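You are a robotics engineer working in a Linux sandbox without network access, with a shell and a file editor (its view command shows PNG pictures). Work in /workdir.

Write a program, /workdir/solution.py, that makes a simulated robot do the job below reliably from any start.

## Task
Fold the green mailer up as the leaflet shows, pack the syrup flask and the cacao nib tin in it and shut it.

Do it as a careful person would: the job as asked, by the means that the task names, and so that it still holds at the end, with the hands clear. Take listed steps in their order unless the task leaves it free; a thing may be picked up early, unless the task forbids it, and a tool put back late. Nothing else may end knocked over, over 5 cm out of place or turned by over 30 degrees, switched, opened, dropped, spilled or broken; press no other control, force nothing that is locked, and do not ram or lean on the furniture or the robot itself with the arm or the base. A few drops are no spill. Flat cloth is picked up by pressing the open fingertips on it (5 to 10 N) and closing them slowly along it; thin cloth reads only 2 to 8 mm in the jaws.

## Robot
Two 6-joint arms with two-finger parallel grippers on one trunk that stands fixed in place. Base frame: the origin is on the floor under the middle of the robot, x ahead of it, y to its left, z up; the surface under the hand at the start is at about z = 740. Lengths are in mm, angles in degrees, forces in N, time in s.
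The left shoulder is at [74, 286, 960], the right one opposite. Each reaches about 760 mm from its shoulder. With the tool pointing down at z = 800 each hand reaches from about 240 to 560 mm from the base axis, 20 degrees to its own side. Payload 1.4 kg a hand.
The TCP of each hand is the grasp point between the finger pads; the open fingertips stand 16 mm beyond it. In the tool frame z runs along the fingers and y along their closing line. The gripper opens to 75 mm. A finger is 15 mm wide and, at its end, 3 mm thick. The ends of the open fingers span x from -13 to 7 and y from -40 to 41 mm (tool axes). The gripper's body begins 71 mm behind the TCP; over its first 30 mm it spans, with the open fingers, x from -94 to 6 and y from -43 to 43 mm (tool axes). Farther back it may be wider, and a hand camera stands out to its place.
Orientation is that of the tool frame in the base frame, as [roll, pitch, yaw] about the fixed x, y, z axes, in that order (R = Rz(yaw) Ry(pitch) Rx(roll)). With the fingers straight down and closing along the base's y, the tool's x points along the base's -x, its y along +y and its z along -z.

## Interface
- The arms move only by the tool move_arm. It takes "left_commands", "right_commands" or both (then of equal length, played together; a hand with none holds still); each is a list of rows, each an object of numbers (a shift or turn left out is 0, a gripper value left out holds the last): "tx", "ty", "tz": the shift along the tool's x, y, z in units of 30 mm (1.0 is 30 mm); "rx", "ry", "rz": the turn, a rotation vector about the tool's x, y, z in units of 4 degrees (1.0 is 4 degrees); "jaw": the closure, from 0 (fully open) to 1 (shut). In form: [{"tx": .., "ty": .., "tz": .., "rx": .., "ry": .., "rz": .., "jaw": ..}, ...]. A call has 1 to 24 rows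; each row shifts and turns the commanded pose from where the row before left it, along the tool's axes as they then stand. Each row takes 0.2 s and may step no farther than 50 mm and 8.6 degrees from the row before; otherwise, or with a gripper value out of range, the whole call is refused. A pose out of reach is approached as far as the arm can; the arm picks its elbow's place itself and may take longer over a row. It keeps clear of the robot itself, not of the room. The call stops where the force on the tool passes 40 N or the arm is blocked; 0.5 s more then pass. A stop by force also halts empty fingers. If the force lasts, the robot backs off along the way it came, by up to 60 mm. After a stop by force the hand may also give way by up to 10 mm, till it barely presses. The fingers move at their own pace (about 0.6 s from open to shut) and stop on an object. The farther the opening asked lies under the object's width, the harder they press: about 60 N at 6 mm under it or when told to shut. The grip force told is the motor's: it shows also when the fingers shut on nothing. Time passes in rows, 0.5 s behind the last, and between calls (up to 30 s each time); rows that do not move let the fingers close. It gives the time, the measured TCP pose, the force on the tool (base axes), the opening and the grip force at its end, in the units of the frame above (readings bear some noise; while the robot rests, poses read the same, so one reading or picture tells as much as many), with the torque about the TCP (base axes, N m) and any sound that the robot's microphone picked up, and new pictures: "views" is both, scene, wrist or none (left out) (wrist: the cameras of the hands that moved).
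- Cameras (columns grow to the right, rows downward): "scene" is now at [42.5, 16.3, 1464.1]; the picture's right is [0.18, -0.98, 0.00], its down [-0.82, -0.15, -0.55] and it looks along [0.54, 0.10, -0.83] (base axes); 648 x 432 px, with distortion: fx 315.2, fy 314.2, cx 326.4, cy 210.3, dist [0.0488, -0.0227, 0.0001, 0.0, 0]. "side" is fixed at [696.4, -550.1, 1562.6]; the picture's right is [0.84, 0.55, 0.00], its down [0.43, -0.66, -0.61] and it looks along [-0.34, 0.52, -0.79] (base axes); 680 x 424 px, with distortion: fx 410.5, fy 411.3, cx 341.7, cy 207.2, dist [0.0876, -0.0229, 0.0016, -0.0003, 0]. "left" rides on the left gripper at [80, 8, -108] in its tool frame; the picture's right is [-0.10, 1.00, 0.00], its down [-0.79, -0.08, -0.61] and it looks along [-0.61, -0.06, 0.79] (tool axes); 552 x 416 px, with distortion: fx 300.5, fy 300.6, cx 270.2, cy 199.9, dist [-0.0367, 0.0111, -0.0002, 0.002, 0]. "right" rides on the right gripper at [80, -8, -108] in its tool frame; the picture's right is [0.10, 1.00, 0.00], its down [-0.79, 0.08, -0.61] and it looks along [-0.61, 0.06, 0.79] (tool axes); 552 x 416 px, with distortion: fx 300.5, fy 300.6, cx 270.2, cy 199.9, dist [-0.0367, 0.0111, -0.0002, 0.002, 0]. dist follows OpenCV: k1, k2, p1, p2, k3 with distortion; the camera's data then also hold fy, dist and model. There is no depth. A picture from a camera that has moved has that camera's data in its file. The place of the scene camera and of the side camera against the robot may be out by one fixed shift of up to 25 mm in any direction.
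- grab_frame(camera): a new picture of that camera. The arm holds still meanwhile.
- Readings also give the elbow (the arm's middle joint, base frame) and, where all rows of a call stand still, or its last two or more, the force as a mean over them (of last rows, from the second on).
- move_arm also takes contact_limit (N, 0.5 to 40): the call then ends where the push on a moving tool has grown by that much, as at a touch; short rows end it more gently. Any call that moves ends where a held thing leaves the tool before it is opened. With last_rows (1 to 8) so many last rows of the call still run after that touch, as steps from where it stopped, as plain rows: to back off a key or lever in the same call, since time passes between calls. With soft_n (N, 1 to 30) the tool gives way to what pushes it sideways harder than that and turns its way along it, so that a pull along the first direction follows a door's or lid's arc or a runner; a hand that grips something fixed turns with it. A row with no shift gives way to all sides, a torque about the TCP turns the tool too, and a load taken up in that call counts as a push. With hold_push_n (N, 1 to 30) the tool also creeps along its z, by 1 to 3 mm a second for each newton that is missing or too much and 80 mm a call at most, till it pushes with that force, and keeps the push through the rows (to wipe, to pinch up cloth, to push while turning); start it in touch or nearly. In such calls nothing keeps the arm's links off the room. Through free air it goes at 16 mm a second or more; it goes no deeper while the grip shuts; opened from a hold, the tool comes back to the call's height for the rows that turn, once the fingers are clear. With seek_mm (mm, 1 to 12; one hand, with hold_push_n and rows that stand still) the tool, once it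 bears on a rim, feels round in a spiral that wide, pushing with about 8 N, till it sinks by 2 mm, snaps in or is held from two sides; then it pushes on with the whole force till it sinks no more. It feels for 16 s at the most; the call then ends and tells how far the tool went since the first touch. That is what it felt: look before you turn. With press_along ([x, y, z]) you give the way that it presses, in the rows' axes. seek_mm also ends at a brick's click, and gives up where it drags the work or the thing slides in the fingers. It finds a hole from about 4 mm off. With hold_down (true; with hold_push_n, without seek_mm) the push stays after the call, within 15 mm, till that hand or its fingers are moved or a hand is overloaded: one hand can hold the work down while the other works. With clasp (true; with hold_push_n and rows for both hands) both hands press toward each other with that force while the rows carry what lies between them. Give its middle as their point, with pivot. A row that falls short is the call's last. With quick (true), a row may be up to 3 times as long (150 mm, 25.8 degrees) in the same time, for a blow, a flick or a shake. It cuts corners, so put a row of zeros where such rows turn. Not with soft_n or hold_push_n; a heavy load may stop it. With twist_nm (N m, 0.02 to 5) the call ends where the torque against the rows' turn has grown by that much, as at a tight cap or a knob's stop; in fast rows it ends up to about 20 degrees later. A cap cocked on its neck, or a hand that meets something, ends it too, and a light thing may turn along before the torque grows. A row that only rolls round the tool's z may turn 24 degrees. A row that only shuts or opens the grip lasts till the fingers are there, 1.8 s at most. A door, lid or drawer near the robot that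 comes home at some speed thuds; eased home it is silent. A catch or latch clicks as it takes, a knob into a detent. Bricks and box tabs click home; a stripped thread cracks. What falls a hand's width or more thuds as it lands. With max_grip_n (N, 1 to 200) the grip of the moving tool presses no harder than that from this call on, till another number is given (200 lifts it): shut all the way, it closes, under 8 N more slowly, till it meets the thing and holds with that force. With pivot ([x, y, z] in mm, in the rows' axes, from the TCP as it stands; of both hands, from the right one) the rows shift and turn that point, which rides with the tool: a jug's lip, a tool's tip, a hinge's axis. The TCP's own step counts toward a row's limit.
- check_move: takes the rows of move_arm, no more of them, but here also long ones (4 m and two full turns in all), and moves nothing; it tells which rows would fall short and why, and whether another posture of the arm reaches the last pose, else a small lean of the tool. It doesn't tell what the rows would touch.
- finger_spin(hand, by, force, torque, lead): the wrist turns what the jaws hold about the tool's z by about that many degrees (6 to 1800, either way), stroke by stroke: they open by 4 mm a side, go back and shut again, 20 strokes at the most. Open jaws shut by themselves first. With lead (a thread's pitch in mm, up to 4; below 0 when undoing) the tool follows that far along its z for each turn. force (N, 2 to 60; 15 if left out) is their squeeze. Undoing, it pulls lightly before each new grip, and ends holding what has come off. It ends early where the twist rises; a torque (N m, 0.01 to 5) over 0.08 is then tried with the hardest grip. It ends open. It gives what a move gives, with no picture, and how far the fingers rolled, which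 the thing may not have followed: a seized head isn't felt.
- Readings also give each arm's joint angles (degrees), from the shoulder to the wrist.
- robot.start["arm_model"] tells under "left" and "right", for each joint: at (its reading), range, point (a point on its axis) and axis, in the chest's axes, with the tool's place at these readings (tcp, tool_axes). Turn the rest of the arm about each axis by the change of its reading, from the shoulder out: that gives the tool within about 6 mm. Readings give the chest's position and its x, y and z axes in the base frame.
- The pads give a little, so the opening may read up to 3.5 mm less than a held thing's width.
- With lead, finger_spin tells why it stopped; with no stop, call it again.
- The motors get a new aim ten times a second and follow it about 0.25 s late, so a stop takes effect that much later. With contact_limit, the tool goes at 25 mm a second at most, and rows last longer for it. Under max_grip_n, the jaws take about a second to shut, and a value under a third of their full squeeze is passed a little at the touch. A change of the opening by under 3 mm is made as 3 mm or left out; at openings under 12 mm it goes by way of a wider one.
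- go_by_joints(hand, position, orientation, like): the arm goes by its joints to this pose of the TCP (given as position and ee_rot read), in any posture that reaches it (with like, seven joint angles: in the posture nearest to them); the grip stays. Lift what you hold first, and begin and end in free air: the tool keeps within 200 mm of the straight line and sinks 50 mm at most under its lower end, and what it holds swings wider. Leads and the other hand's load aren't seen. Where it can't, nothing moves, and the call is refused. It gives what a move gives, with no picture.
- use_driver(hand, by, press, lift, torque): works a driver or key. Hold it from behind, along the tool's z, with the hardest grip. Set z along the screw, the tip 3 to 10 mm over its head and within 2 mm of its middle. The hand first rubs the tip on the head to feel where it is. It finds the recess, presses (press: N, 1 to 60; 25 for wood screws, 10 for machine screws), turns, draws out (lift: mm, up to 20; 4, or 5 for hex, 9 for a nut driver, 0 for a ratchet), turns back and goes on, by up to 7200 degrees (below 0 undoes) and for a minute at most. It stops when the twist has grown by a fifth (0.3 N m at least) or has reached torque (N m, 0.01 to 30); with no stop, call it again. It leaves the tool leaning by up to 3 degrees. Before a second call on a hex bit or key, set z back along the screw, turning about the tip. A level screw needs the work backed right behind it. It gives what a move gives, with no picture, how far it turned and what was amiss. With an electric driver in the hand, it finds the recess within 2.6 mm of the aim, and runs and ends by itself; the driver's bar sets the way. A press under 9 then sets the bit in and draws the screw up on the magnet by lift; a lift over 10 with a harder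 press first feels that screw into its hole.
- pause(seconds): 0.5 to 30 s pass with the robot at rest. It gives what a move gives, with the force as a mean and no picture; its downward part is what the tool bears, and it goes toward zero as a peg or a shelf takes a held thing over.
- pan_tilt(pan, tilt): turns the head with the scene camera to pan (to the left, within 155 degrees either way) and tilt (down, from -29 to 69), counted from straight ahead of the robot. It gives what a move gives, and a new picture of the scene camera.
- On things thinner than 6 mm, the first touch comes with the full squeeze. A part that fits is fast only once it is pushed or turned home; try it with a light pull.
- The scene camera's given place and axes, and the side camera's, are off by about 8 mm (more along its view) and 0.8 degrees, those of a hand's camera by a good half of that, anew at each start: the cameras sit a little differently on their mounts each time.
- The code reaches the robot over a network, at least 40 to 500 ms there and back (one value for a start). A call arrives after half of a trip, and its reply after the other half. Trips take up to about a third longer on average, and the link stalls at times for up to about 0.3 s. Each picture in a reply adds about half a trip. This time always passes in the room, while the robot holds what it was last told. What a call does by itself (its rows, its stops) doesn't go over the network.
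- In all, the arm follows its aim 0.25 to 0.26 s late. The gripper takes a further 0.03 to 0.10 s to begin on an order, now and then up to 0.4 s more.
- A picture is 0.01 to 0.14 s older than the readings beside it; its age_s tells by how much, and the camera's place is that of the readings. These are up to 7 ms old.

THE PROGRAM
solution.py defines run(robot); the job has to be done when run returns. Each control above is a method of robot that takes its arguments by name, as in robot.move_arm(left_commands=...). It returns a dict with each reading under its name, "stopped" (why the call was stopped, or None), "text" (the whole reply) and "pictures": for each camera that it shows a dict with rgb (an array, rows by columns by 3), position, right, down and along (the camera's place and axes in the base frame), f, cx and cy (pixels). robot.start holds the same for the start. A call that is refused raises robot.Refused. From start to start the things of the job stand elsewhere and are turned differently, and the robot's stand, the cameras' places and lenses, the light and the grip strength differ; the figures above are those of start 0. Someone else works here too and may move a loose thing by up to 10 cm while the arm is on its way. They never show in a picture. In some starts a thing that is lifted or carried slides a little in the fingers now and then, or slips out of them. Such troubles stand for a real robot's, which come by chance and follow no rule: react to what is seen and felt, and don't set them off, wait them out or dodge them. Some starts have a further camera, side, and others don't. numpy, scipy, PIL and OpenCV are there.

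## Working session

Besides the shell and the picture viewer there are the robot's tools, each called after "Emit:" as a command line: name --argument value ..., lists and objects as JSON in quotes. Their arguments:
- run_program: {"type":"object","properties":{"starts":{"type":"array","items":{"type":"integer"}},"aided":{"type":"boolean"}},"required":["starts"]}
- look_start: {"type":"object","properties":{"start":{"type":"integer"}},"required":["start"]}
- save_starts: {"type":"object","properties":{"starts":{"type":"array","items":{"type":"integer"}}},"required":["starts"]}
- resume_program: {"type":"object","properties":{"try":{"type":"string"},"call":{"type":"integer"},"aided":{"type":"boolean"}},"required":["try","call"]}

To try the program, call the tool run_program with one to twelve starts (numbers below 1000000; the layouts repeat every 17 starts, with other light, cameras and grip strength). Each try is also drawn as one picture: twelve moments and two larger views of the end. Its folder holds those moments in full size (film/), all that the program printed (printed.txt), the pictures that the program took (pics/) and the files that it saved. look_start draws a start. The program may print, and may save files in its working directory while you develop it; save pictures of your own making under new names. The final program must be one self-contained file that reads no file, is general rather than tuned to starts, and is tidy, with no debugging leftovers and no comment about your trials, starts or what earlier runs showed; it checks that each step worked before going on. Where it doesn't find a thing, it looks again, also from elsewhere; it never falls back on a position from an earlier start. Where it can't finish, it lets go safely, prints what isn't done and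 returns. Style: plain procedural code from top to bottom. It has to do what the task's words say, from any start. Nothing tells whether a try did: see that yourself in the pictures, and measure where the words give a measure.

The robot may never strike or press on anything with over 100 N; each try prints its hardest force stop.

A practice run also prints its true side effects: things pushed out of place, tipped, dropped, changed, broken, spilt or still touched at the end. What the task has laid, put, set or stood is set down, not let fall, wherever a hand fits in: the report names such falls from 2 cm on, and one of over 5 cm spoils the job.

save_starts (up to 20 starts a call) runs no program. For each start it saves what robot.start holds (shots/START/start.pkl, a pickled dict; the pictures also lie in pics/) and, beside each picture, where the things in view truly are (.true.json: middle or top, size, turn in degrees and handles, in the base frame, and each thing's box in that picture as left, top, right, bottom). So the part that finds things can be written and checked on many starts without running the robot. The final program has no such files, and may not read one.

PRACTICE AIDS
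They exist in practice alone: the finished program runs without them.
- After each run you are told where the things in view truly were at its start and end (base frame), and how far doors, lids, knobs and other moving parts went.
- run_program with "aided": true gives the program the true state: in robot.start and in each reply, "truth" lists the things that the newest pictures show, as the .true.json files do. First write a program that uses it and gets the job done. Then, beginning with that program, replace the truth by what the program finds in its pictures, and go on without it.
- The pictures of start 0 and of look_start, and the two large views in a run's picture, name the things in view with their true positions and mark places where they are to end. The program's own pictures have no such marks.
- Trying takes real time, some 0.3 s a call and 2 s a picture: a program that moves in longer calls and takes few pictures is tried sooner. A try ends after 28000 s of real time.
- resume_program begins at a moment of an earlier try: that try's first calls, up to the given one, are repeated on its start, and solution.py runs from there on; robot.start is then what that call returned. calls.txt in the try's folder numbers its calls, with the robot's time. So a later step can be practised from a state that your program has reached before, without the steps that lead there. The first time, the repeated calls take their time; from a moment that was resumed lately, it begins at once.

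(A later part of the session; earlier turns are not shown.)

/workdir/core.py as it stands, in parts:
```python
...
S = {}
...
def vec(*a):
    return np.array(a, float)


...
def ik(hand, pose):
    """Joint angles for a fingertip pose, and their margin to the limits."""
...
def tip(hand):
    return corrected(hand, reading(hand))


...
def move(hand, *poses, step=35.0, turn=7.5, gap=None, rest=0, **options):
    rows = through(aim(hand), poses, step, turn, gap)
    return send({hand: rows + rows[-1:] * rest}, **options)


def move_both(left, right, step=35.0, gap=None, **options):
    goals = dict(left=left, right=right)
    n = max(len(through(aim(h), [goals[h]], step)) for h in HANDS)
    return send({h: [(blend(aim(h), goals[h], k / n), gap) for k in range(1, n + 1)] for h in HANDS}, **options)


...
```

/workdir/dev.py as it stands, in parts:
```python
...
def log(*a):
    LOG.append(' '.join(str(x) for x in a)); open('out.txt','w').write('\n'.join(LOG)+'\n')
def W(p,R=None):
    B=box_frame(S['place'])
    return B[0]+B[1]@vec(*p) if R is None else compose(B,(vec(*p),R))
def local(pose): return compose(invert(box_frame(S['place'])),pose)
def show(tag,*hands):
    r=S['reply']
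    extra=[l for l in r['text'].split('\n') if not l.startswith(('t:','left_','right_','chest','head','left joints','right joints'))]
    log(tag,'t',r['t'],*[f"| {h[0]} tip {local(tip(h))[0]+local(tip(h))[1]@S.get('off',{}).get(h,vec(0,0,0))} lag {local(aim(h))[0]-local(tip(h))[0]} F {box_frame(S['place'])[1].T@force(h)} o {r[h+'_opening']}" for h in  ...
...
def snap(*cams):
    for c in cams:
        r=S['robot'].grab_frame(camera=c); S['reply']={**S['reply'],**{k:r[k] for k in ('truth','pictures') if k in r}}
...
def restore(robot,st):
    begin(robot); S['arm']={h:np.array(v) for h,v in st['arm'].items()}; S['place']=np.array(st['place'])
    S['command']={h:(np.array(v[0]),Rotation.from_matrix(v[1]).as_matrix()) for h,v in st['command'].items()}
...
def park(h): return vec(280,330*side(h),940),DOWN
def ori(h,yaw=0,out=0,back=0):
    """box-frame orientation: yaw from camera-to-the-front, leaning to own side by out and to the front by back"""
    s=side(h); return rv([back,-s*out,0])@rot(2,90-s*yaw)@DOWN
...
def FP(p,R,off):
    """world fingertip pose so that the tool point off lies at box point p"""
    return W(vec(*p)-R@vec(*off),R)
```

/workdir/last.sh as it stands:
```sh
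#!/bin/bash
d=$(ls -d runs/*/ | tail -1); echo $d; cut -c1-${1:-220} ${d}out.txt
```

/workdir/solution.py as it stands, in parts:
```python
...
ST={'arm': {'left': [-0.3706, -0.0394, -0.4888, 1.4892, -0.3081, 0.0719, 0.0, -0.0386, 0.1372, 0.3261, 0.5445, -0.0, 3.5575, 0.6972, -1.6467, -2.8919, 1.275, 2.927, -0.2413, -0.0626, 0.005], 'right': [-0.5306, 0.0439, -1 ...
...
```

Emit:
resume_program --try "runs/008_start1" --call 16 --aided true

```text
start 1: the program ran to its end; ended at 87 s after 20 calls; force stops 0; side effects: kit box is still touched; kit box front is still touched; picture: runs/013_start1/film.png
truly, at the start (base frame, mm): green mailer middle [377.0, 31.0, 741.0], turned -87.0 degrees; syrup flask middle [363.0, 335.0, 751.0], turned 62.0 degrees; green mailer inside top [381.0, 31.0, 743.0], turned -87.0 degrees; cacao nib tin middle [369.0, -333.0, 750.0], turned 85.0 degrees; green mailer left outer wall middle [370.0, 159.0, 741.0], turned to -0.0 degrees (shut 90.0, open 0.0); green mailer left wall top middle [368.0, 197.0, 741.0], turned to 0.0 degrees (shut 90.0, open 0.0); green mailer right front ear middle [294.0, -89.0, 741.0], turned to -0.0 degrees (shut 90.0, open 0.0); green mailer left inner wall middle [366.0, 234.0, 741.0], turned to 0.0 degrees (shut 90.0, open 0.0); green mailer right outer wall middle [384.0, -97.0, 741.0], turned to -0.0 degrees (shut 90.0, open 0.0); green mailer right wall top middle [386.0, -134.0, 741.0], turned to 0.0 degrees (shut 90.0, open 0.0); green mailer left front ear middle [281.0, 141.0, 741.0], turned to -0.0 degrees (shut 90.0, open 0.0); green mailer right inner wall middle [388.0, -172.0, 741.0], turned to 0.0 degrees (shut 90.0, open 0.0); green mailer left back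 ear middle [460.0, 151.0, 741.0], turned to 0.0 degrees (shut 90.0, open 0.0); green mailer front wall middle [287.0, 26.0, 741.0], turned to 0.0 degrees (shut 90.0, open 0.0); green mailer right back ear middle [473.0, -79.0, 741.0], turned to 0.0 degrees (shut 90.0, open 0.0); green mailer back wall middle [468.0, 36.0, 741.0], turned to -0.0 degrees (shut 90.0, open 0.0)
truly, at the end (base frame, mm): green mailer middle [379.0, 29.0, 741.0], turned -86.0 degrees; syrup flask middle [363.0, 335.0, 751.0], turned 62.0 degrees; green mailer inside top [383.0, 29.0, 743.0], turned -86.0 degrees; cacao nib tin middle [369.0, -333.0, 750.0], turned 85.0 degrees; green mailer left front ear middle [281.0, 137.0, 742.0], turned to 1.2 degrees (shut 90.0, open 0.0); green mailer front wall middle [289.0, 22.0, 741.0], turned to 0.0 degrees (shut 90.0, open 0.0); green mailer left outer wall middle [370.0, 156.0, 741.0], turned to 0.0 degrees (shut 90.0, open 0.0); green mailer back wall middle [470.0, 35.0, 741.0], turned to -0.0 degrees (shut 90.0, open 0.0); green mailer left wall top middle [367.0, 194.0, 742.0], turned to -0.0 degrees (shut 90.0, open 0.0); green mailer right outer wall middle [389.0, -99.0, 741.0], turned to 0.0 degrees (shut 90.0, open 0.0); green mailer right front ear middle [299.0, -93.0, 742.0], turned to 0.0 degrees (shut 90.0, open 0.0); green mailer left inner wall middle [364.0, 231.0, 742.0], turned to -0.0 degrees (shut 90.0, open 0.0); green mailer left back ear middle [460.0, 150.0, 742.0], turned to 0.0 degrees (shut 90.0, open 0.0); green mailer right back ear middle [477.0, -79.0, 742.0], turned to 0.0 degrees (shut 90.0, open 0.0); green mailer right wall top middle [392.0, -137.0, 742.0], turned to -0.0 degrees (shut 90.0, open 0.0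); green mailer lid middle [559.0, 42.0, 741.0], turned to 0.0 degrees (shut 90.0, open 0.0)
truly, parts that move: green mailer left outer wall turns from 90 (shut) to 0 (open) degrees: -0 at the start, -0 to -0 on the way, 0 at the end; green mailer left wall top turns from 90 (shut) to 0 (open) degrees: 0 at the start, 0 to 0 on the way, -0 at the end; green mailer right front ear turns from 90 (shut) to 0 (open) degrees: -0 at the start, -0 to -0 on the way, 0 at the end; green mailer left inner wall turns from 90 (shut) to 0 (open) degrees: 0 at the start, 0 to 0 on the way, -0 at the end; green mailer right outer wall turns from 90 (shut) to 0 (open) degrees: -0 at the start, -0 to -0 on the way, 0 at the end; green mailer right wall top turns from 90 (shut) to 0 (open) degrees: 0 at the start, 0 to 0 on the way, -0 at the end; green mailer left front ear turns from 90 (shut) to 0 (open) degrees: -0 at the start, -0 to 1.2 on the way, 1.2 at the end; green mailer right inner wall turns from 90 (shut) to 0 (open) degrees: 0 at the start, 0 to 0 on the way, 0 at the end
```

```bash
cd /workdir && ./last.sh
```

```text
runs/013_start1/
hold t 50.7 | r tip [-11.2 -27.7   4.5] lag [  1.2  -2.3 -24.5] F [ 3.6 -1.3 12.3] o 74.6 | box(377,31,742,-87,t0)
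[-28.7   0.  -24.1]
down t 54.7 | l tip [-153.5  -83.7    1.4] lag [ 0.4 -1.3 -0.3] F [-0.5 -1.   0.2] o 74.9 | box(377,31,742,-87,t0)
edge t 56.9 | l tip [-141.2  -84.9    1.3] lag [ 7.5 -0.8  0.7] F [-5.  -1.   5.9] o 74.9 | box(377,31,742,-87,t0)
5 t 58.3 | l tip [-141.2  -84.8    1.8] lag [ 7.6 -0.7  5.3] F [-2.9  1.3 -0.4] o 74.9 | box(377,31,742,-87,t0)
10 t 59.7 | l tip [-137.7  -85.5    8.5] lag [4.3 0.4 3.3] F [ 0.8 -0.2 -2.1] o 74.9 | box(377,31,742,-87,t0)
16 t 61.4 | l tip [-135.1  -85.2   14.6] lag [1.7 0.2 3.2] F [-0.1  1.2 -0.8] o 74.9 | box(377,31,742,-87,t0)
in t 63.0 | l tip [-122.6  -86.2   16.3] lag [1.4 1.1 1.2] F [-1.3 -0.4  0.2] o 74.9 | box(377,31,742,-87,t0)
in t 65.3 | l tip [-120.4  -87.7   22.2] lag [9.3 2.2 9.1] F [-2.9  0.5 -2.1] o 74.6 | box(377,31,742,-87,t0)
out t 67.3 | l tip [-148.9  -82.4   20.8] lag [-1.2 -2.4 -0.7] F [ 0.7 -1.7  0.5] o 74.9 | box(377,31,741,-87,t0)
in t 69.9 | l tip [-117.7  -90.3   24. ] lag [25.9  4.  13.3] F [-15.3   3.1   1.8] o 74.2 | box(379,30,741,-86,t0)
out t 72.2 | l tip [-138.3  -83.1   25.7] lag [-1.6 -1.8 -0.7] F [0.8 0.1 1. ] o 74.9 | box(379,30,741,-86,t0)
in t 74.6 | l tip [-116.6  -90.6   24.8] lag [0. 0. 0.] F [-15.1   0.7   2.9] o 74.2 | box(379,29,741,-86,t0) oached as far as the arm can: row 8 (row 8: the arm would meet the other arm; short by 7.0 mm and 0.0 degrees)
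out t 75.6 | l tip [-116.6  -90.5   24.8] lag [0. 0. 0.] F [-14.7   1.1   2.5] o 74.2 | box(379,29,741,-86,t0) oached as far as the arm can: row 1 (row 1: the arm would meet the other arm; short by 7.0 mm and 1.0 degrees
wait t 86.4 | box(379,29,741,-86,t0)
```

```bash
cd /workdir && ls && cat core.py
```

```text
L.py
__pycache__
cal.pkl
cam.py
core.py
dev.py
e1.py
fitk.py
geo.py
last.sh
lib0.py
mk.sh
mont.py
pics
runs
shots
solution.py
start0
t.py
t2.py
truth.py
v
vis0.py
import cv2
import numpy as np
from scipy.optimize import least_squares
from scipy.spatial.transform import Rotation

HANDS = ('left', 'right')
TABLE = 740.0
CARD = 2.8
S = {}


# ---------------------------------------------------------------- geometry

def vec(*a):
    return np.array(a, float)


def norm(v):
    return float(np.linalg.norm(v))


def unit(v):
    return np.asarray(v, float) / norm(v)


def rv(v):
    return cv2.Rodrigues(np.radians(np.asarray(v, float)))[0]


def rlog(R):
    return Rotation.from_matrix(R).as_rotvec(degrees=True)


def rot(axis, angle):
    a = np.radians(np.asarray(angle, float))
    i, j = (axis + 1) % 3, (axis + 2) % 3
    R = np.zeros(a.shape + (3, 3))
    R[..., axis, axis] = 1
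    R[..., i, i] = R[..., j, j] = np.cos(a)
    R[..., j, i] = np.sin(a)
    R[..., i, j] = -np.sin(a)
    return R


def frame(z, x):
    z = unit(z)
    x = unit(np.asarray(x, float) - z * (z @ x))
    return np.column_stack([x, np.cross(z, x), z])


def compose(a, b):
    return a[0] + a[1] @ b[0], a[1] @ b[1]


def invert(a):
    return -a[1].T @ a[0], a[1].T


def blend(a, b, f):
    return a[0] + (b[0] - a[0]) * f, a[1] @ rv(rlog(a[1].T @ b[1]) * f)


# ---------------------------------------------------------------- arms

DOWN = frame([0, 0, -1], vec(-1, 0, 0))
TIP = vec(44, 0, 182.3)
LIMITS = np.array([[-148, 173], [-88, 118], [2, 175], [-88, 88], [2, 178], [-118, 118]], float)
# joint offsets, sag per N m, shift of the arm's foot, shift and turn of its camera
ARM_MEAN = vec(0, 0, 0, 0, 0, 0, 0, .05, .3, .7, .5, 0, 0, 0, 0, 0, 0, 0, 0, 0, 0)
ARM_SPREAD = vec(1, 1, 2, 3, 3, 3, .01, .15, .3, .8, .8, .01, 7, 4, 3, 5, 5, 5, .4, .4, .4)


def side(hand):
    return 1 if hand == 'left' else -1


def chain(hand, q):
    """Fingertip poses, joint places and joint axes for rows of joint angles."""
    s = side(hand)
    q = np.atleast_2d(q)
    links = [[60, 300 * s, 960], [20, 0, 0], [0, 0, 264], [-60, 0, 245], [0, 0, -74], [0, 0, 0]]
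    signs = vec(-s, 1, 1, 1, s, s)
    angles = (q - [0, 0, 0, 180, 90, 0]) * signs
    p, R, places, axes = np.zeros((len(q), 3)), np.tile(np.eye(3), (len(q), 1, 1)), [], []
    for k, axis in enumerate((2, 1, 1, 1, 0, 2)):
        p = p + R @ vec(*links[k])
        R = R @ rot(axis, angles[:, k])
        places.append(p)
        axes.append(R[:, :, axis] * signs[k])
    R = R @ DOWN
    return p + R @ TIP, R, np.stack(places, 1), np.stack(axes, 1)


def ik(hand, pose):
    """Joint angles for a fingertip pose, and their margin to the limits."""
    s = side(hand)
    w = pose[0] - pose[1] @ TIP - [60, s * 300, 960]
    heading = np.degrees(np.arctan2(w[1], w[0]))
    M = rot(2, -heading) @ pose[1] @ DOWN.T
    pitch = np.arctan2(M[0, 2], M[2, 2])
    swing = np.degrees(np.arcsin(np.clip(-M[1, 2], -1, 1)))
    roll = np.degrees(np.arctan2(M[1, 0], M[1, 1]))
    r, z = np.hypot(w[0], w[1]) - 20 + 74 * np.sin(pitch), w[2] + 74 * np.cos(pitch)
    fore, d = np.hypot(60, 245), np.hypot(r, z)
    bend = np.arccos(np.clip((d * d - 264 ** 2 - fore ** 2) / (528 * fore), -1, 1))
    upper = np.degrees(np.arctan2(r, z) - np.arctan2(fore * np.sin(bend), 264 + fore * np.cos(bend)))
    elbow = np.degrees(bend + np.arctan2(60, 245))
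    q = vec(-s * heading, upper, elbow, np.degrees(pitch) + 180 - upper - elbow, 90 + s * swing, s * roll)
    return q, min((q - LIMITS[:, 0]).min(), (LIMITS[:, 1] - q).min(), (264 + fore - d) / 2)


def true_poses(hand, q, x):
    """Where the fingertips really are at the joint readings q, given the arm's errors x."""
    _, R, O, A = chain(hand, q)
    load = np.zeros((len(O), 6))
    masses = [(1.2, (O[:, 1] + O[:, 2]) / 2, 2), (1.0, (O[:, 2] + O[:, 3]) / 2, 3),
              (.45, .3 * O[:, 3] + .7 * O[:, 4], 4), (1.1, O[:, 4] + R @ vec(5, 0, 55), 6)]
    for mass, place, k in masses:
        load[:, :k] += (np.cross(place[:, None] - O, [0, 0, -.00981 * mass]) * A).sum(-1)[:, :k]
    p, R, _, _ = chain(hand, q + x[:6] + x[6:12] * load)
    return p + x[12:15], R


def corrected(hand, pose):
    q = ik(hand, pose)[0]
    p0, R0, _, _ = chain(hand, q)
    p, R = true_poses(hand, q, S['arm'][hand])
    return pose[0] + p[0] - p0[0], R[0] @ R0[0].T @ pose[1]


def uncorrected(hand, pose):
    guess = pose[0], rv(rlog(pose[1]))
    for _ in range(4):
        p, R = corrected(hand, guess)
        guess = guess[0] + pose[0] - p, guess[1] @ rv(rlog(R.T @ pose[1]))
    return guess


def reading(hand, reply=None):
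    reply = reply or S['reply']
    R = Rotation.from_euler('xyz', reply[hand + '_ee_rot'], degrees=True).as_matrix()
    return vec(*reply[hand + '_position']) + 16 * R[:, 2], R


def tip(hand):
    return corrected(hand, reading(hand))


def aim(hand):
    return corrected(hand, S['command'][hand])


def force(hand):
    return vec(*S['reply'][hand + '_ft_force'])


def begin(robot):
    S.update(robot=robot, reply=robot.start, arm={h: ARM_MEAN.copy() for h in HANDS})
    S['command'] = {h: reading(h) for h in HANDS}


def send(paths, **options):
    """Play lists of (fingertip pose, opening or None), one row each; False if it ended early."""
    n = max(len(p) for p in paths.values())
    paths = {h: [(uncorrected(h, pose), gap) for pose, gap in p + p[-1:] * (n - len(p))] for h, p in paths.items()}
    for first in range(0, n, 24):
        arguments = {k: v for k, v in options.items() if k != 'views' or first + 24 >= n}
        for h, path in paths.items():
            rows, (p, R) = [], S['command'][h]
            for (q, Q), gap in path[first:first + 24]:
                step = np.r_[R.T @ (q - 16 * Q[:, 2] - p + 16 * R[:, 2]) / 30, rlog(R.T @ Q) / 4]
                rows.append(dict(zip(('tx', 'ty', 'tz', 'rx', 'ry', 'rz'), step.tolist())))
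                if gap is not None:
                    rows[-1]['jaw'] = float(np.clip(1 - gap / 75, 0, 1))
                p, R = q, Q
            arguments[h + '_commands'] = rows
            S['command'][h] = p, R
        S['reply'] = reply = S['robot'].move_arm(**arguments)
        if reply['stopped'] or 'as far as the arm can' in reply['text']:
            for h in paths:
                S['command'][h] = reading(h)
            return False
    return True


def through(start, poses, step=35.0, turn=7.5, gap=None):
    rows = []
    for pose in poses:
        n = int(np.ceil(max(norm(pose[0] - start[0]) / step, norm(rlog(start[1].T @ pose[1])) / turn, .1)))
        rows += [(blend(start, pose, k / n), gap) for k in range(1, n + 1)]
        start = pose
    return rows


def move(hand, *poses, step=35.0, turn=7.5, gap=None, rest=0, **options):
    rows = through(aim(hand), poses, step, turn, gap)
    return send({hand: rows + rows[-1:] * rest}, **options)


def move_both(left, right, step=35.0, gap=None, **options):
    goals = dict(left=left, right=right)
    n = max(len(through(aim(h), [goals[h]], step)) for h in HANDS)
    return send({h: [(blend(aim(h), goals[h], k / n), gap) for k in range(1, n + 1)] for h in HANDS}, **options)


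# ---------------------------------------------------------------- cameras

def camera_pose(picture):
    u, _, v = np.linalg.svd(np.column_stack([picture['right'], picture['down'], picture['along']]))
    return vec(*picture['position']), u @ v


def project(picture, pose, points):
    Y = (np.asarray(points, float) - pose[0]) @ pose[1]
    z = np.maximum(Y[..., 2], 5)
    x, y = Y[..., 0] / z, Y[..., 1] / z
    k1, k2, p1, p2, k3 = picture.get('dist', np.zeros(5))
    r = np.minimum(x * x + y * y, 2.5)
    g = 1 + r * (k1 + r * (k2 + r * k3))
    return np.stack([picture['f'] * (x * g + 2 * p1 * x * y + p2 * (r + 2 * x * x)) + picture['cx'],
                     picture.get('fy', picture['f']) * (y * g + p1 * (r + 2 * y * y) + 2 * p2 * x * y)
                     + picture['cy']], -1)


def sample(image, uv):
    return cv2.remap(image, np.float32(uv[..., 0]), np.float32(uv[..., 1]), cv2.INTER_LINEAR)


def mount(hand, x):
    p, R = S['mount'][hand]
    return p + x[15:18], rv(x[18:21]) @ R


HALF = np.array([(0, -114.6), (7, -117.5), (10, -124.6), (93, -124.6), (93, -122.5), (120, -121), (143, -108),
                 (143, -62), (140, -58.8), (93, -58.8), (93, -57.2), (163.5, -57.2), (163.5, -53.2), (235.7, -50.8),
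                 (235.7, 50.8), (163.5, 53.2), (163.5, 57.2), (93, 57.2), (93, 58.8), (140, 58.8), (143, 62),
                 (143, 108), (120, 121), (93, 122.5), (83, 127), (100, 131.7), (112.5, 138.3), (125, 148.7),
                 (135, 161), (142.5, 174), (142.5, 207.5), (83, 229), (83, 236), (77.7, 236), (77.7, 279),
                 (75.5, 288), (69, 295), (60, 297.3), (0, 297.3)], float)
OUTLINE = np.vstack([HALF, HALF[-2:0:-1] * [-1, 1]])


def rim(polygon, step=4.0):
    """Points along an anticlockwise polygon, and their outward normals."""
    points, normals = [], []
    for a, b in zip(polygon, np.roll(polygon, -1, 0)):
        n = int(norm(b - a) / step)
        for k in range(n):
            points.append([*(a + (b - a) * (k + .5) / n), 0])
            normals.append(unit([b[1] - a[1], a[0] - b[0], 0]))
    return np.array(points), np.array(normals)


def fit_flat(picture, pose, search=10):
    """The camera's pose against the flat blank, from the blank's outline, with its information matrix."""
    p, R = pose
    image = cv2.GaussianBlur(picture['rgb'].astype(np.float32), (0, 0), .7)
    red = image[..., 0].copy()
    green = np.float32((image[..., 1] > 1.15 * red) & (image[..., 1] > 40))
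    bright = np.float32((red > 100) & (image[..., 1] < 1.1 * red))
    edge, N = rim(OUTLINE)
    soft = cv2.GaussianBlur(green - bright, (0, 0), 3)
    turns = [R @ rv([a, b, 0]) for a in range(-search, search + 1) for b in range(-search, search + 1)]
    scores = [sample(soft, project(picture, (p, Q), np.stack([edge - 4 * N, edge + 4 * N]))) for Q in turns]
    R = turns[np.argmax([np.maximum(v[0], 0) @ np.maximum(-v[1], 0) for v in scores])]
    for reach in (14, 9, 5, 3, 3):
        P = edge + np.outer(((p - edge) * N).sum(1) < 0, [0, 0, CARD])
        uv = project(picture, (p, R), P)
        n = (project(picture, (p, R), P + np.cross([0, 0, 1], N)) - uv)[:, ::-1] * [1, -1]
        n *= (np.sign(((project(picture, (p, R), P + N) - uv) * n).sum(1)) / (np.hypot(*n.T) + 1e-9))[:, None]
        s = np.arange(-reach - 4, reach + 4.1, .5)
        lines = uv[:, None] + s[None, :, None] * n[:, None]
        values = sample(red, lines)
        slope = values[:, 9:-7] - values[:, 7:-9]
        good = slope * (sample(green, lines)[:, :-16] > .9) * (sample(bright, lines)[:, 16:] > .9)
        i = np.arange(len(P))
        k = np.clip(np.argmax(good * np.exp(-(s[8:-8] / reach) ** 2 / 2), 1), 1, good.shape[1] - 2)
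        ok = (good[i, k] > 12) & ((P - p) @ R[:, 2] > 30)
        if ok.sum() < 40:
            return None
        bend = np.minimum(slope[i, k - 1] - 2 * slope[i, k] + slope[i, k + 1], -1e-3)
        offset = s[8:-8][k] + .5 * np.clip(.5 * (slope[i, k - 1] - slope[i, k + 1]) / bend, -1, 1)
        found = uv + offset[:, None] * n

        def misses(x):
            d = project(picture, (p + x[:3], rv(x[3:]) @ R), P[ok]) - found[ok]
            return np.r_[(d * n[ok]).sum(1), x[:3] / 20, x[3:] / 5]

        fit = least_squares(misses, np.zeros(6), loss='cauchy', f_scale=reach / 4)
        p, R = p + fit.x[:3], rv(fit.x[3:]) @ R
    if np.median(abs(fit.fun)) > .7:
        return None
    spread = 2 * np.linalg.inv(fit.jac.T @ fit.jac) + np.diag([.5] * 3 + [.1] * 3) ** 2
    return dict(pose=(p, R), count=int(ok.sum()), weight=np.linalg.cholesky(np.linalg.inv(spread)).T)


def fingertips(hand, reply):
    """Pairs of (point in the fingertip frame, its pixel) for the finger ends in a wrist picture."""
    picture, gap = reply['pictures'][hand], reply[hand + '_opening']
    pairs = []
    for y in ((-gap / 2 - 1, gap / 2 + 1) if gap > 20 else (0,)):
        point = vec(5.5, y, 0)
        u, v = np.int32(project(picture, S['mount'][hand], point)) - [45, 35]
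        patch = cv2.GaussianBlur(picture['rgb'][v:v + 80, u:u + 90, 1].astype(np.float32), (0, 0), .6)
        patch = cv2.resize(patch, None, fx=4, fy=4, interpolation=cv2.INTER_CUBIC)
        dark = np.percentile(patch[-40:], 12)
        level = (dark + np.percentile(patch[:60], 40)) / 2
        for _ in range(2):
            count, labels, stats, _ = cv2.connectedComponentsWithStats(np.uint8(patch < level))
            rooted = [k for k in range(1, count) if stats[k, 1] + stats[k, 3] == len(patch) and stats[k, 1] > 24]
            if not rooted:
                break
            k = max(rooted, key=lambda j: stats[j, 4])
            top = stats[k, 1]
            columns = np.nonzero(labels[top:top + 10] == k)[1]
            above = patch[top - 20:top - 8, int(columns.mean())].mean()
            level = (patch[top + 10:top + 24, int(columns.mean())].mean() + above) / 2
        else:
            if np.ptp(columns) < 56 and above > 1.4 * dark:
                pairs.append((point, vec(u + (columns.mean() + .5) / 4 - .5, v + top / 4 - .5)))
    return pairs


def box_frame(x):
    return vec(x[0], x[1], TABLE), rot(2, x[2])


def calibrate(views, tips, lenses, guess, spread):
    """Fit both arms' errors and the blank's place to wrist views of the blank and of the fingertips."""
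    def unpack(y):
        arms = {h: ARM_MEAN + ARM_SPREAD * y[3 + 21 * k:24 + 21 * k] for k, h in enumerate(HANDS)}
        return guess + spread * y[:3], arms

    def misses(y):
        place, arms = unpack(y)
        out = []
        for h in HANDS:
            m = mount(h, arms[h])
            out += [(project(lenses[h], m, point) - pixel) / .7 for point, pixel in tips[h]]
            if views[h]:
                for view, *pose in zip(views[h], *true_poses(h, np.array([v['q'] for v in views[h]]), arms[h])):
                    p, R = compose(invert(box_frame(place)), compose(pose, m))
                    turn = np.degrees(cv2.Rodrigues(R @ view['pose'][1].T)[0][:, 0])
                    out.append(view['weight'] @ np.r_[p - view['pose'][0], turn])
        r = np.concatenate(out)
        return np.r_[y, r / (1 + r * r / 4) ** .25]

    fit = least_squares(misses, np.zeros(45))
    S['place'], S['arm'] = unpack(fit.x)
    return float(np.sqrt(np.mean(fit.fun[45:] ** 2)))
```

```bash
cd /workdir && cat dev.py && cat mk.sh && cat e1.py && cat last.sh && cat mont.py && ls runs runs/013_start1 runs/013_start1/pics
```

```text
import pickle
np.set_printoptions(precision=1, suppress=True, linewidth=200)
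LOG=[]
def log(*a):
    LOG.append(' '.join(str(x) for x in a)); open('out.txt','w').write('\n'.join(LOG)+'\n')
def W(p,R=None):
    B=box_frame(S['place'])
    return B[0]+B[1]@vec(*p) if R is None else compose(B,(vec(*p),R))
def local(pose): return compose(invert(box_frame(S['place'])),pose)
def show(tag,*hands):
    r=S['reply']
    extra=[l for l in r['text'].split('\n') if not l.startswith(('t:','left_','right_','chest','head','left joints','right joints'))]
    log(tag,'t',r['t'],*[f"| {h[0]} tip {local(tip(h))[0]+local(tip(h))[1]@S.get('off',{}).get(h,vec(0,0,0))} lag {local(aim(h))[0]-local(tip(h))[0]} F {box_frame(S['place'])[1].T@force(h)} o {r[h+'_opening']}" for h in hands],'|',angles(),*[e[-110:] for e in extra])
def angles():
    T=S['reply'].get('truth',[]); o=[]
    for t in T:
        if 'now' in t and abs(t['now'])>1.5: o.append(''.join(w[0] for w in t['name'].split()[2:])+'=%.0f'%t['now'])
    for t in T:
        if t['name']=='green mailer': o.append('box(%d,%d,%d,%d,t%d)'%(*t['centre'],t['yaw'],t['tilt']))
    return ' '.join(sorted(o))
def snap(*cams):
    for c in cams:
        r=S['robot'].grab_frame(camera=c); S['reply']={**S['reply'],**{k:r[k] for k in ('truth','pictures') if k in r}}
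def state():
    return repr({'arm':{h:np.round(S['arm'][h],4).tolist() for h in HANDS},'place':np.round(S['place'],3).tolist(),'command':{h:[np.round(a,5).tolist() for a in S['command'][h]] for h in HANDS}})
def mark(name): st=state(); open(name+'.state','w').write(st); log('MARK',name,'t',S['reply']['t'])
def restore(robot,st):
    begin(robot); S['arm']={h:np.array(v) for h,v in st['arm'].items()}; S['place']=np.array(st['place'])
    S['command']={h:(np.array(v[0]),Rotation.from_matrix(v[1]).as_matrix()) for h,v in st['command'].items()}
def truth_place(r):
    d={t['name']:t for t in r['truth']}; P=lambda n:np.array(d['green mailer '+n]['centre'][:2])
    v=sum(P('right '+n)-P('left '+n) for n in('inner wall','wall top','outer wall','front ear','back ear') if 'green mailer right '+n in d and 'green mailer left '+n in d)
    return vec(*d['green mailer']['centre'][:2],np.degrees(np.arctan2(v[1],v[0])))
def park(h): return vec(280,330*side(h),940),DOWN
def ori(h,yaw=0,out=0,back=0):
    """box-frame orientation: yaw from camera-to-the-front, leaning to own side by out and to the front by back"""
    s=side(h); return rv([back,-s*out,0])@rot(2,90-s*yaw)@DOWN
def dev_calibrate(robot):
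    begin(robot)
    S['mount']={h:compose(invert(reading(h)),camera_pose(robot.start['pictures'][h])) for h in HANDS}
    move_both(park('left'),park('right')); snap('scene')
    guess=truth_place(S['reply']); S['place']=guess
    views={h:[] for h in HANDS}; tips={h:[] for h in HANDS}
    for h in HANDS:
        s=side(h)
        for p,o,gap in [((-s*40,-10,110),(0,10,0),75),((-s*10,-20,80),(45,25,0),0),((-s*50,40,80),(90,20,10),0),((s*10,30,100),(90,15,25),0),((-s*30,-40,70),(30,0,0),0),((-s*90,0,70),(100,0,0),0)]:
            pose=W(p,ori(h,*o)); log(h,ik(h,pose))
            move(h,pose,gap=gap,rest=1,views='wrist'); r=S['reply']
            tips[h]+=fingertips(h,r)
            f=fit_flat(r['pictures'][h],local(compose(tip(h),mount(h,S['arm'][h]))))
            if f: f['q']=ik(h,reading(h))[0]; views[h].append(f)
            log('  ',f and f['count'],[t[1] for t in tips[h][-2:]])
        move(h,park(h))
    log('cal',calibrate(views,tips,robot.start['pictures'],guess,vec(.3,.3,.1)),S['place'],S['arm'])

def FP(p,R,off):
    """world fingertip pose so that the tool point off lies at box point p"""
    return W(vec(*p)-R@vec(*off),R)
#!/bin/bash
# mk.sh exp.py [statefile]
( cat core.py; [ -f box.py ] && cat box.py; cat dev.py; [ -n "$2" ] && echo "ST=$(cat $2)"; cat $1 ) > solution.py
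python3 -m py_compile solution.py
def run(robot):
    restore(robot,ST); move_both(park('left'),park('right'),gap=75); snap('scene')
    Rr=ori('right',90,20,0)
    move('right',W((-10,-30,50),Rr),gap=75)
    move('right',W((-10,-30,-20),Rr),step=15); show('hold','right')
    Rl=ori('left',0,40,0); off=vec(0,37.5,0); S['off']={'left':off}; log(Rl@off)
    for (y,hx,L,angs) in [(-85,90,53,[30,0,60,0,90,20,120,40])]:
        move('left',FP((-hx-L-10,y,40),Rl,off))
        move('left',FP((-hx-L-10,y,1),Rl,off),step=10,rest=1); show('down','left')
        z0=(local(tip('left'))[0]+Rl@off)[2]
        move('left',FP((-hx-L-10,y,z0),Rl,off),FP((-hx-L+10,y,z0),Rl,off),step=4); show('edge','left')
        for z in (5,10,16):
            move('left',FP((-hx-L+10,y,z0+z),Rl,off),step=2); show(str(z),'left')
        move('left',FP((-hx-L+22,y,z0+16),Rl,off),step=4,views='wrist'); show('in','left'); snap('scene')
        move('left',FP((-hx-20,y,30),Rl,off),step=4); show('in','left')
        move('left',FP((-hx-60,y,20),Rl,off),step=8); show('out','left')
        move('left',FP((-hx-40,y,20),Rl,off),FP((-hx,y,35),Rl,off),step=8); show('in','left')
        move('left',FP((-hx-50,y,25),Rl,off),step=8); show('out','left')
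        move('left',FP((-hx,y,35),Rl,off),FP((-hx+25,y,30),Rl,off),step=8); show('in','left')
        move('left',FP((-hx,y,35),Rl,off),FP((-hx-50,y,25),Rl,off),step=8); show('out','left')
        S['reply']=robot.pause(seconds=10); show('wait'); snap('side')
#!/bin/bash
d=$(ls -d runs/*/ | tail -1); echo $d; cut -c1-${1:-220} ${d}out.txt
import sys,cv2,numpy as np,glob
def mont(files,out,cols=3,scale=1.0,label=True):
    ims=[]
    for f in files:
        im=cv2.imread(f) if isinstance(f,str) else f
        if scale!=1: im=cv2.resize(im,None,fx=scale,fy=scale,interpolation=cv2.INTER_AREA if scale<1 else cv2.INTER_CUBIC)
        if label and isinstance(f,str): cv2.putText(im,f.split('/')[-1][:-4],(4,14),0,0.5,(0,0,255),1,cv2.LINE_AA)
        ims.append(im)
    h=max(i.shape[0] for i in ims); w=max(i.shape[1] for i in ims)
    cols=min(cols,len(ims)); rows=-(-len(ims)//cols)
    M=np.zeros((rows*h,cols*w,3),np.uint8)
    for k,i in enumerate(ims): M[k//cols*h:k//cols*h+i.shape[0],k%cols*w:k%cols*w+i.shape[1]]=i
    cv2.imwrite(out,M)
if __name__=='__main__':
    mont(sys.argv[3:],'v/a.png',int(sys.argv[1]),float(sys.argv[2]))
runs:
002_start1
003_start1
004_start1
005_start1
006_start1
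006_start12
007_start1
008_start1
009_start1
010_start1
011_start1
012_start1
013_start1

runs/013_start1:
calls.txt
film
film.png
out.txt
pics
printed.txt
solution.py

runs/013_start1/pics:
027_scene.json
027_scene.png
038_left.json
038_left.png
040_scene.json
040_scene.png
051_side.json
051_side.png
```

```bash
cd /workdir && python3 mont.py 2 1 runs/013_start1/pics/*.png && cat runs/013_start1/out.txt | cut -c1-220; ls start0/pics shots/1 shots/1/* | head -40
```

```text
hold t 50.7 | r tip [-11.2 -27.7   4.5] lag [  1.2  -2.3 -24.5] F [ 3.6 -1.3 12.3] o 74.6 | box(377,31,742,-87,t0)
[-28.7   0.  -24.1]
down t 54.7 | l tip [-153.5  -83.7    1.4] lag [ 0.4 -1.3 -0.3] F [-0.5 -1.   0.2] o 74.9 | box(377,31,742,-87,t0)
edge t 56.9 | l tip [-141.2  -84.9    1.3] lag [ 7.5 -0.8  0.7] F [-5.  -1.   5.9] o 74.9 | box(377,31,742,-87,t0)
5 t 58.3 | l tip [-141.2  -84.8    1.8] lag [ 7.6 -0.7  5.3] F [-2.9  1.3 -0.4] o 74.9 | box(377,31,742,-87,t0)
10 t 59.7 | l tip [-137.7  -85.5    8.5] lag [4.3 0.4 3.3] F [ 0.8 -0.2 -2.1] o 74.9 | box(377,31,742,-87,t0)
16 t 61.4 | l tip [-135.1  -85.2   14.6] lag [1.7 0.2 3.2] F [-0.1  1.2 -0.8] o 74.9 | box(377,31,742,-87,t0)
in t 63.0 | l tip [-122.6  -86.2   16.3] lag [1.4 1.1 1.2] F [-1.3 -0.4  0.2] o 74.9 | box(377,31,742,-87,t0)
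in t 65.3 | l tip [-120.4  -87.7   22.2] lag [9.3 2.2 9.1] F [-2.9  0.5 -2.1] o 74.6 | box(377,31,742,-87,t0)
out t 67.3 | l tip [-148.9  -82.4   20.8] lag [-1.2 -2.4 -0.7] F [ 0.7 -1.7  0.5] o 74.9 | box(377,31,741,-87,t0)
in t 69.9 | l tip [-117.7  -90.3   24. ] lag [25.9  4.  13.3] F [-15.3   3.1   1.8] o 74.2 | box(379,30,741,-86,t0)
out t 72.2 | l tip [-138.3  -83.1   25.7] lag [-1.6 -1.8 -0.7] F [0.8 0.1 1. ] o 74.9 | box(379,30,741,-86,t0)
in t 74.6 | l tip [-116.6  -90.6   24.8] lag [0. 0. 0.] F [-15.1   0.7   2.9] o 74.2 | box(379,29,741,-86,t0) oached as far as the arm can: row 8 (row 8: the arm would meet the other arm; short by 7.0 mm and 0.0 degrees)
out t 75.6 | l tip [-116.6  -90.5   24.8] lag [0. 0. 0.] F [-14.7   1.1   2.5] o 74.2 | box(379,29,741,-86,t0) oached as far as the arm can: row 1 (row 1: the arm would meet the other arm; short by 7.0 mm and 1.0 degrees
wait t 86.4 | box(379,29,741,-86,t0)
shots/1/start.pkl

shots/1:
pics
start.pkl

shots/1/pics:
000_left.json
000_left.png
000_left.true.json
000_right.json
000_right.png
000_right.true.json
000_scene.json
000_scene.png
000_scene.true.json
000_side.json
000_side.png
000_side.true.json

start0/pics:
000_left.json
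000_left.png
000_right.json
000_right.png
000_scene.json
000_scene.png
000_side.json
000_side.png
```

View /workdir/v/a.png

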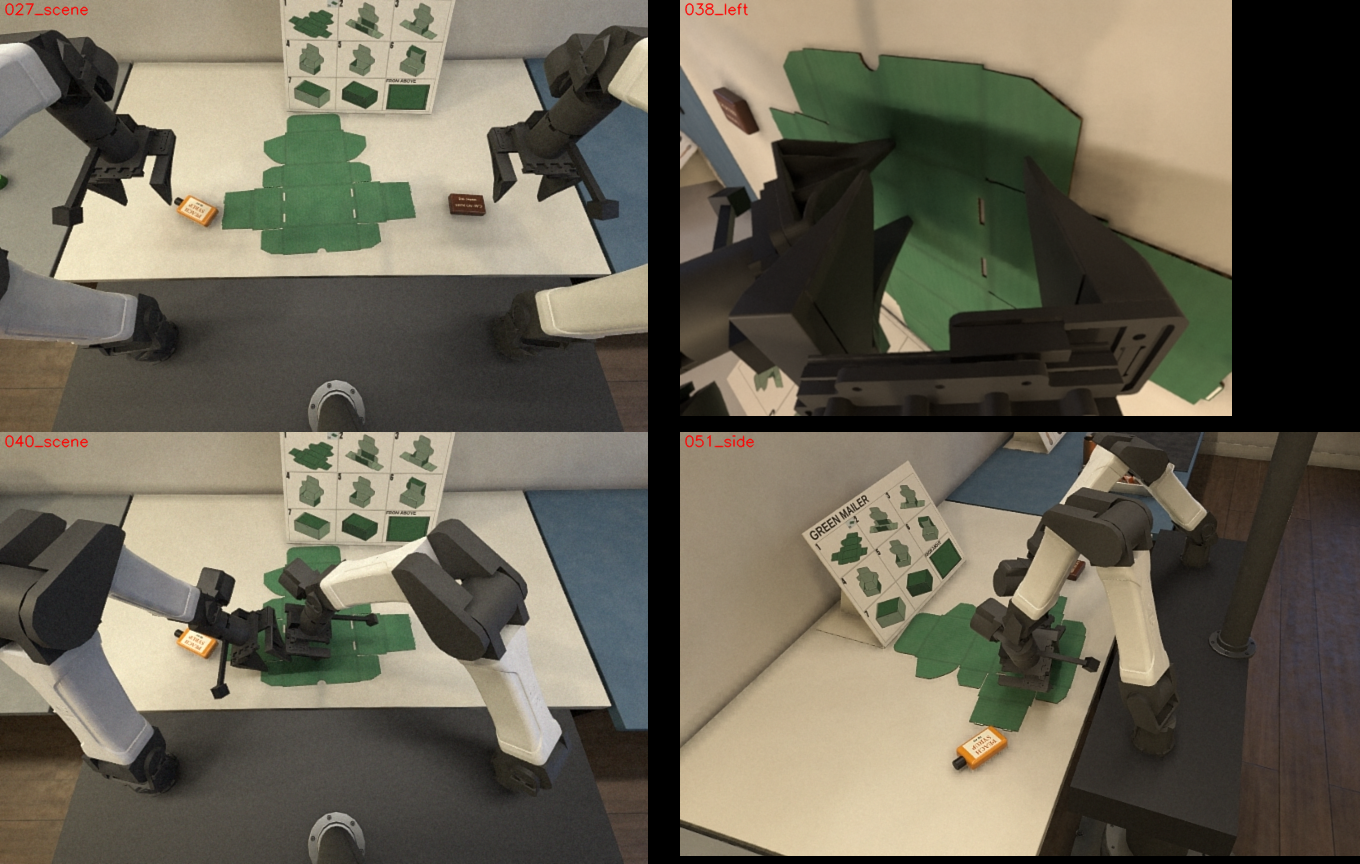

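```bash
cd /workdir && cat > e1.py <<'EOF'
def hinge(n):
    for t in S['reply'].get('truth',[]):
        if t['name']=='green mailer '+n: return t
def hs():
    return ' '.join('%s=%.1f'%(''.join(w[0] for w in t['name'].split()[2:]),t['now']) for t in S['reply']['truth'] if 'now' in t and abs(t['now'])>.3)
def run(robot):
    restore(robot,ST); move_both(park('left'),park('right'),gap=75); snap('scene')
    Rl=ori('left',90,20,0)
    move('left',W((50,0,50),Rl),gap=75)
    move('left',W((50,0,-22),Rl),step=15); show('hold','left')
    h='right'
    for name,R,off,gap,push in [('pad5',ori(h,0,5,0),(0,-37.5,0),75,14),('pad15',ori(h,0,15,0),(0,-37.5,0),75,14),('str5',ori(h,-90,5,0),(5,0,0),20,14),('closed25',ori(h,0,25,0),(0,2,0),0,14)]:
        off=vec(*off); S['off']={h:off}; log('==',name,R@off,ik(h,FP((245,0,0),R,off)))
        move(h,FP((248,0,40),R,off),gap=gap)
        move(h,FP((248,0,0),R,off),step=10,rest=1); show('down',h)
        z0=(local(tip(h))[0]+R@off)[2]
        move(h,FP((248,0,z0),R,off),FP((235.7-push,0,z0),R,off),step=4); show('edge',h)
        for z in (4,8,12,18,26):
            move(h,FP((235.7-push,0,z0+z),R,off),step=2); show(str(z),h); log('    ',hs())
        move(h,FP((260,0,z0+26),R,off),step=8); show('out',h); log('    ',hs())
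EOF
./mk.sh e1.py runs/008_start1/cal.state
```

```text
(no output)
```

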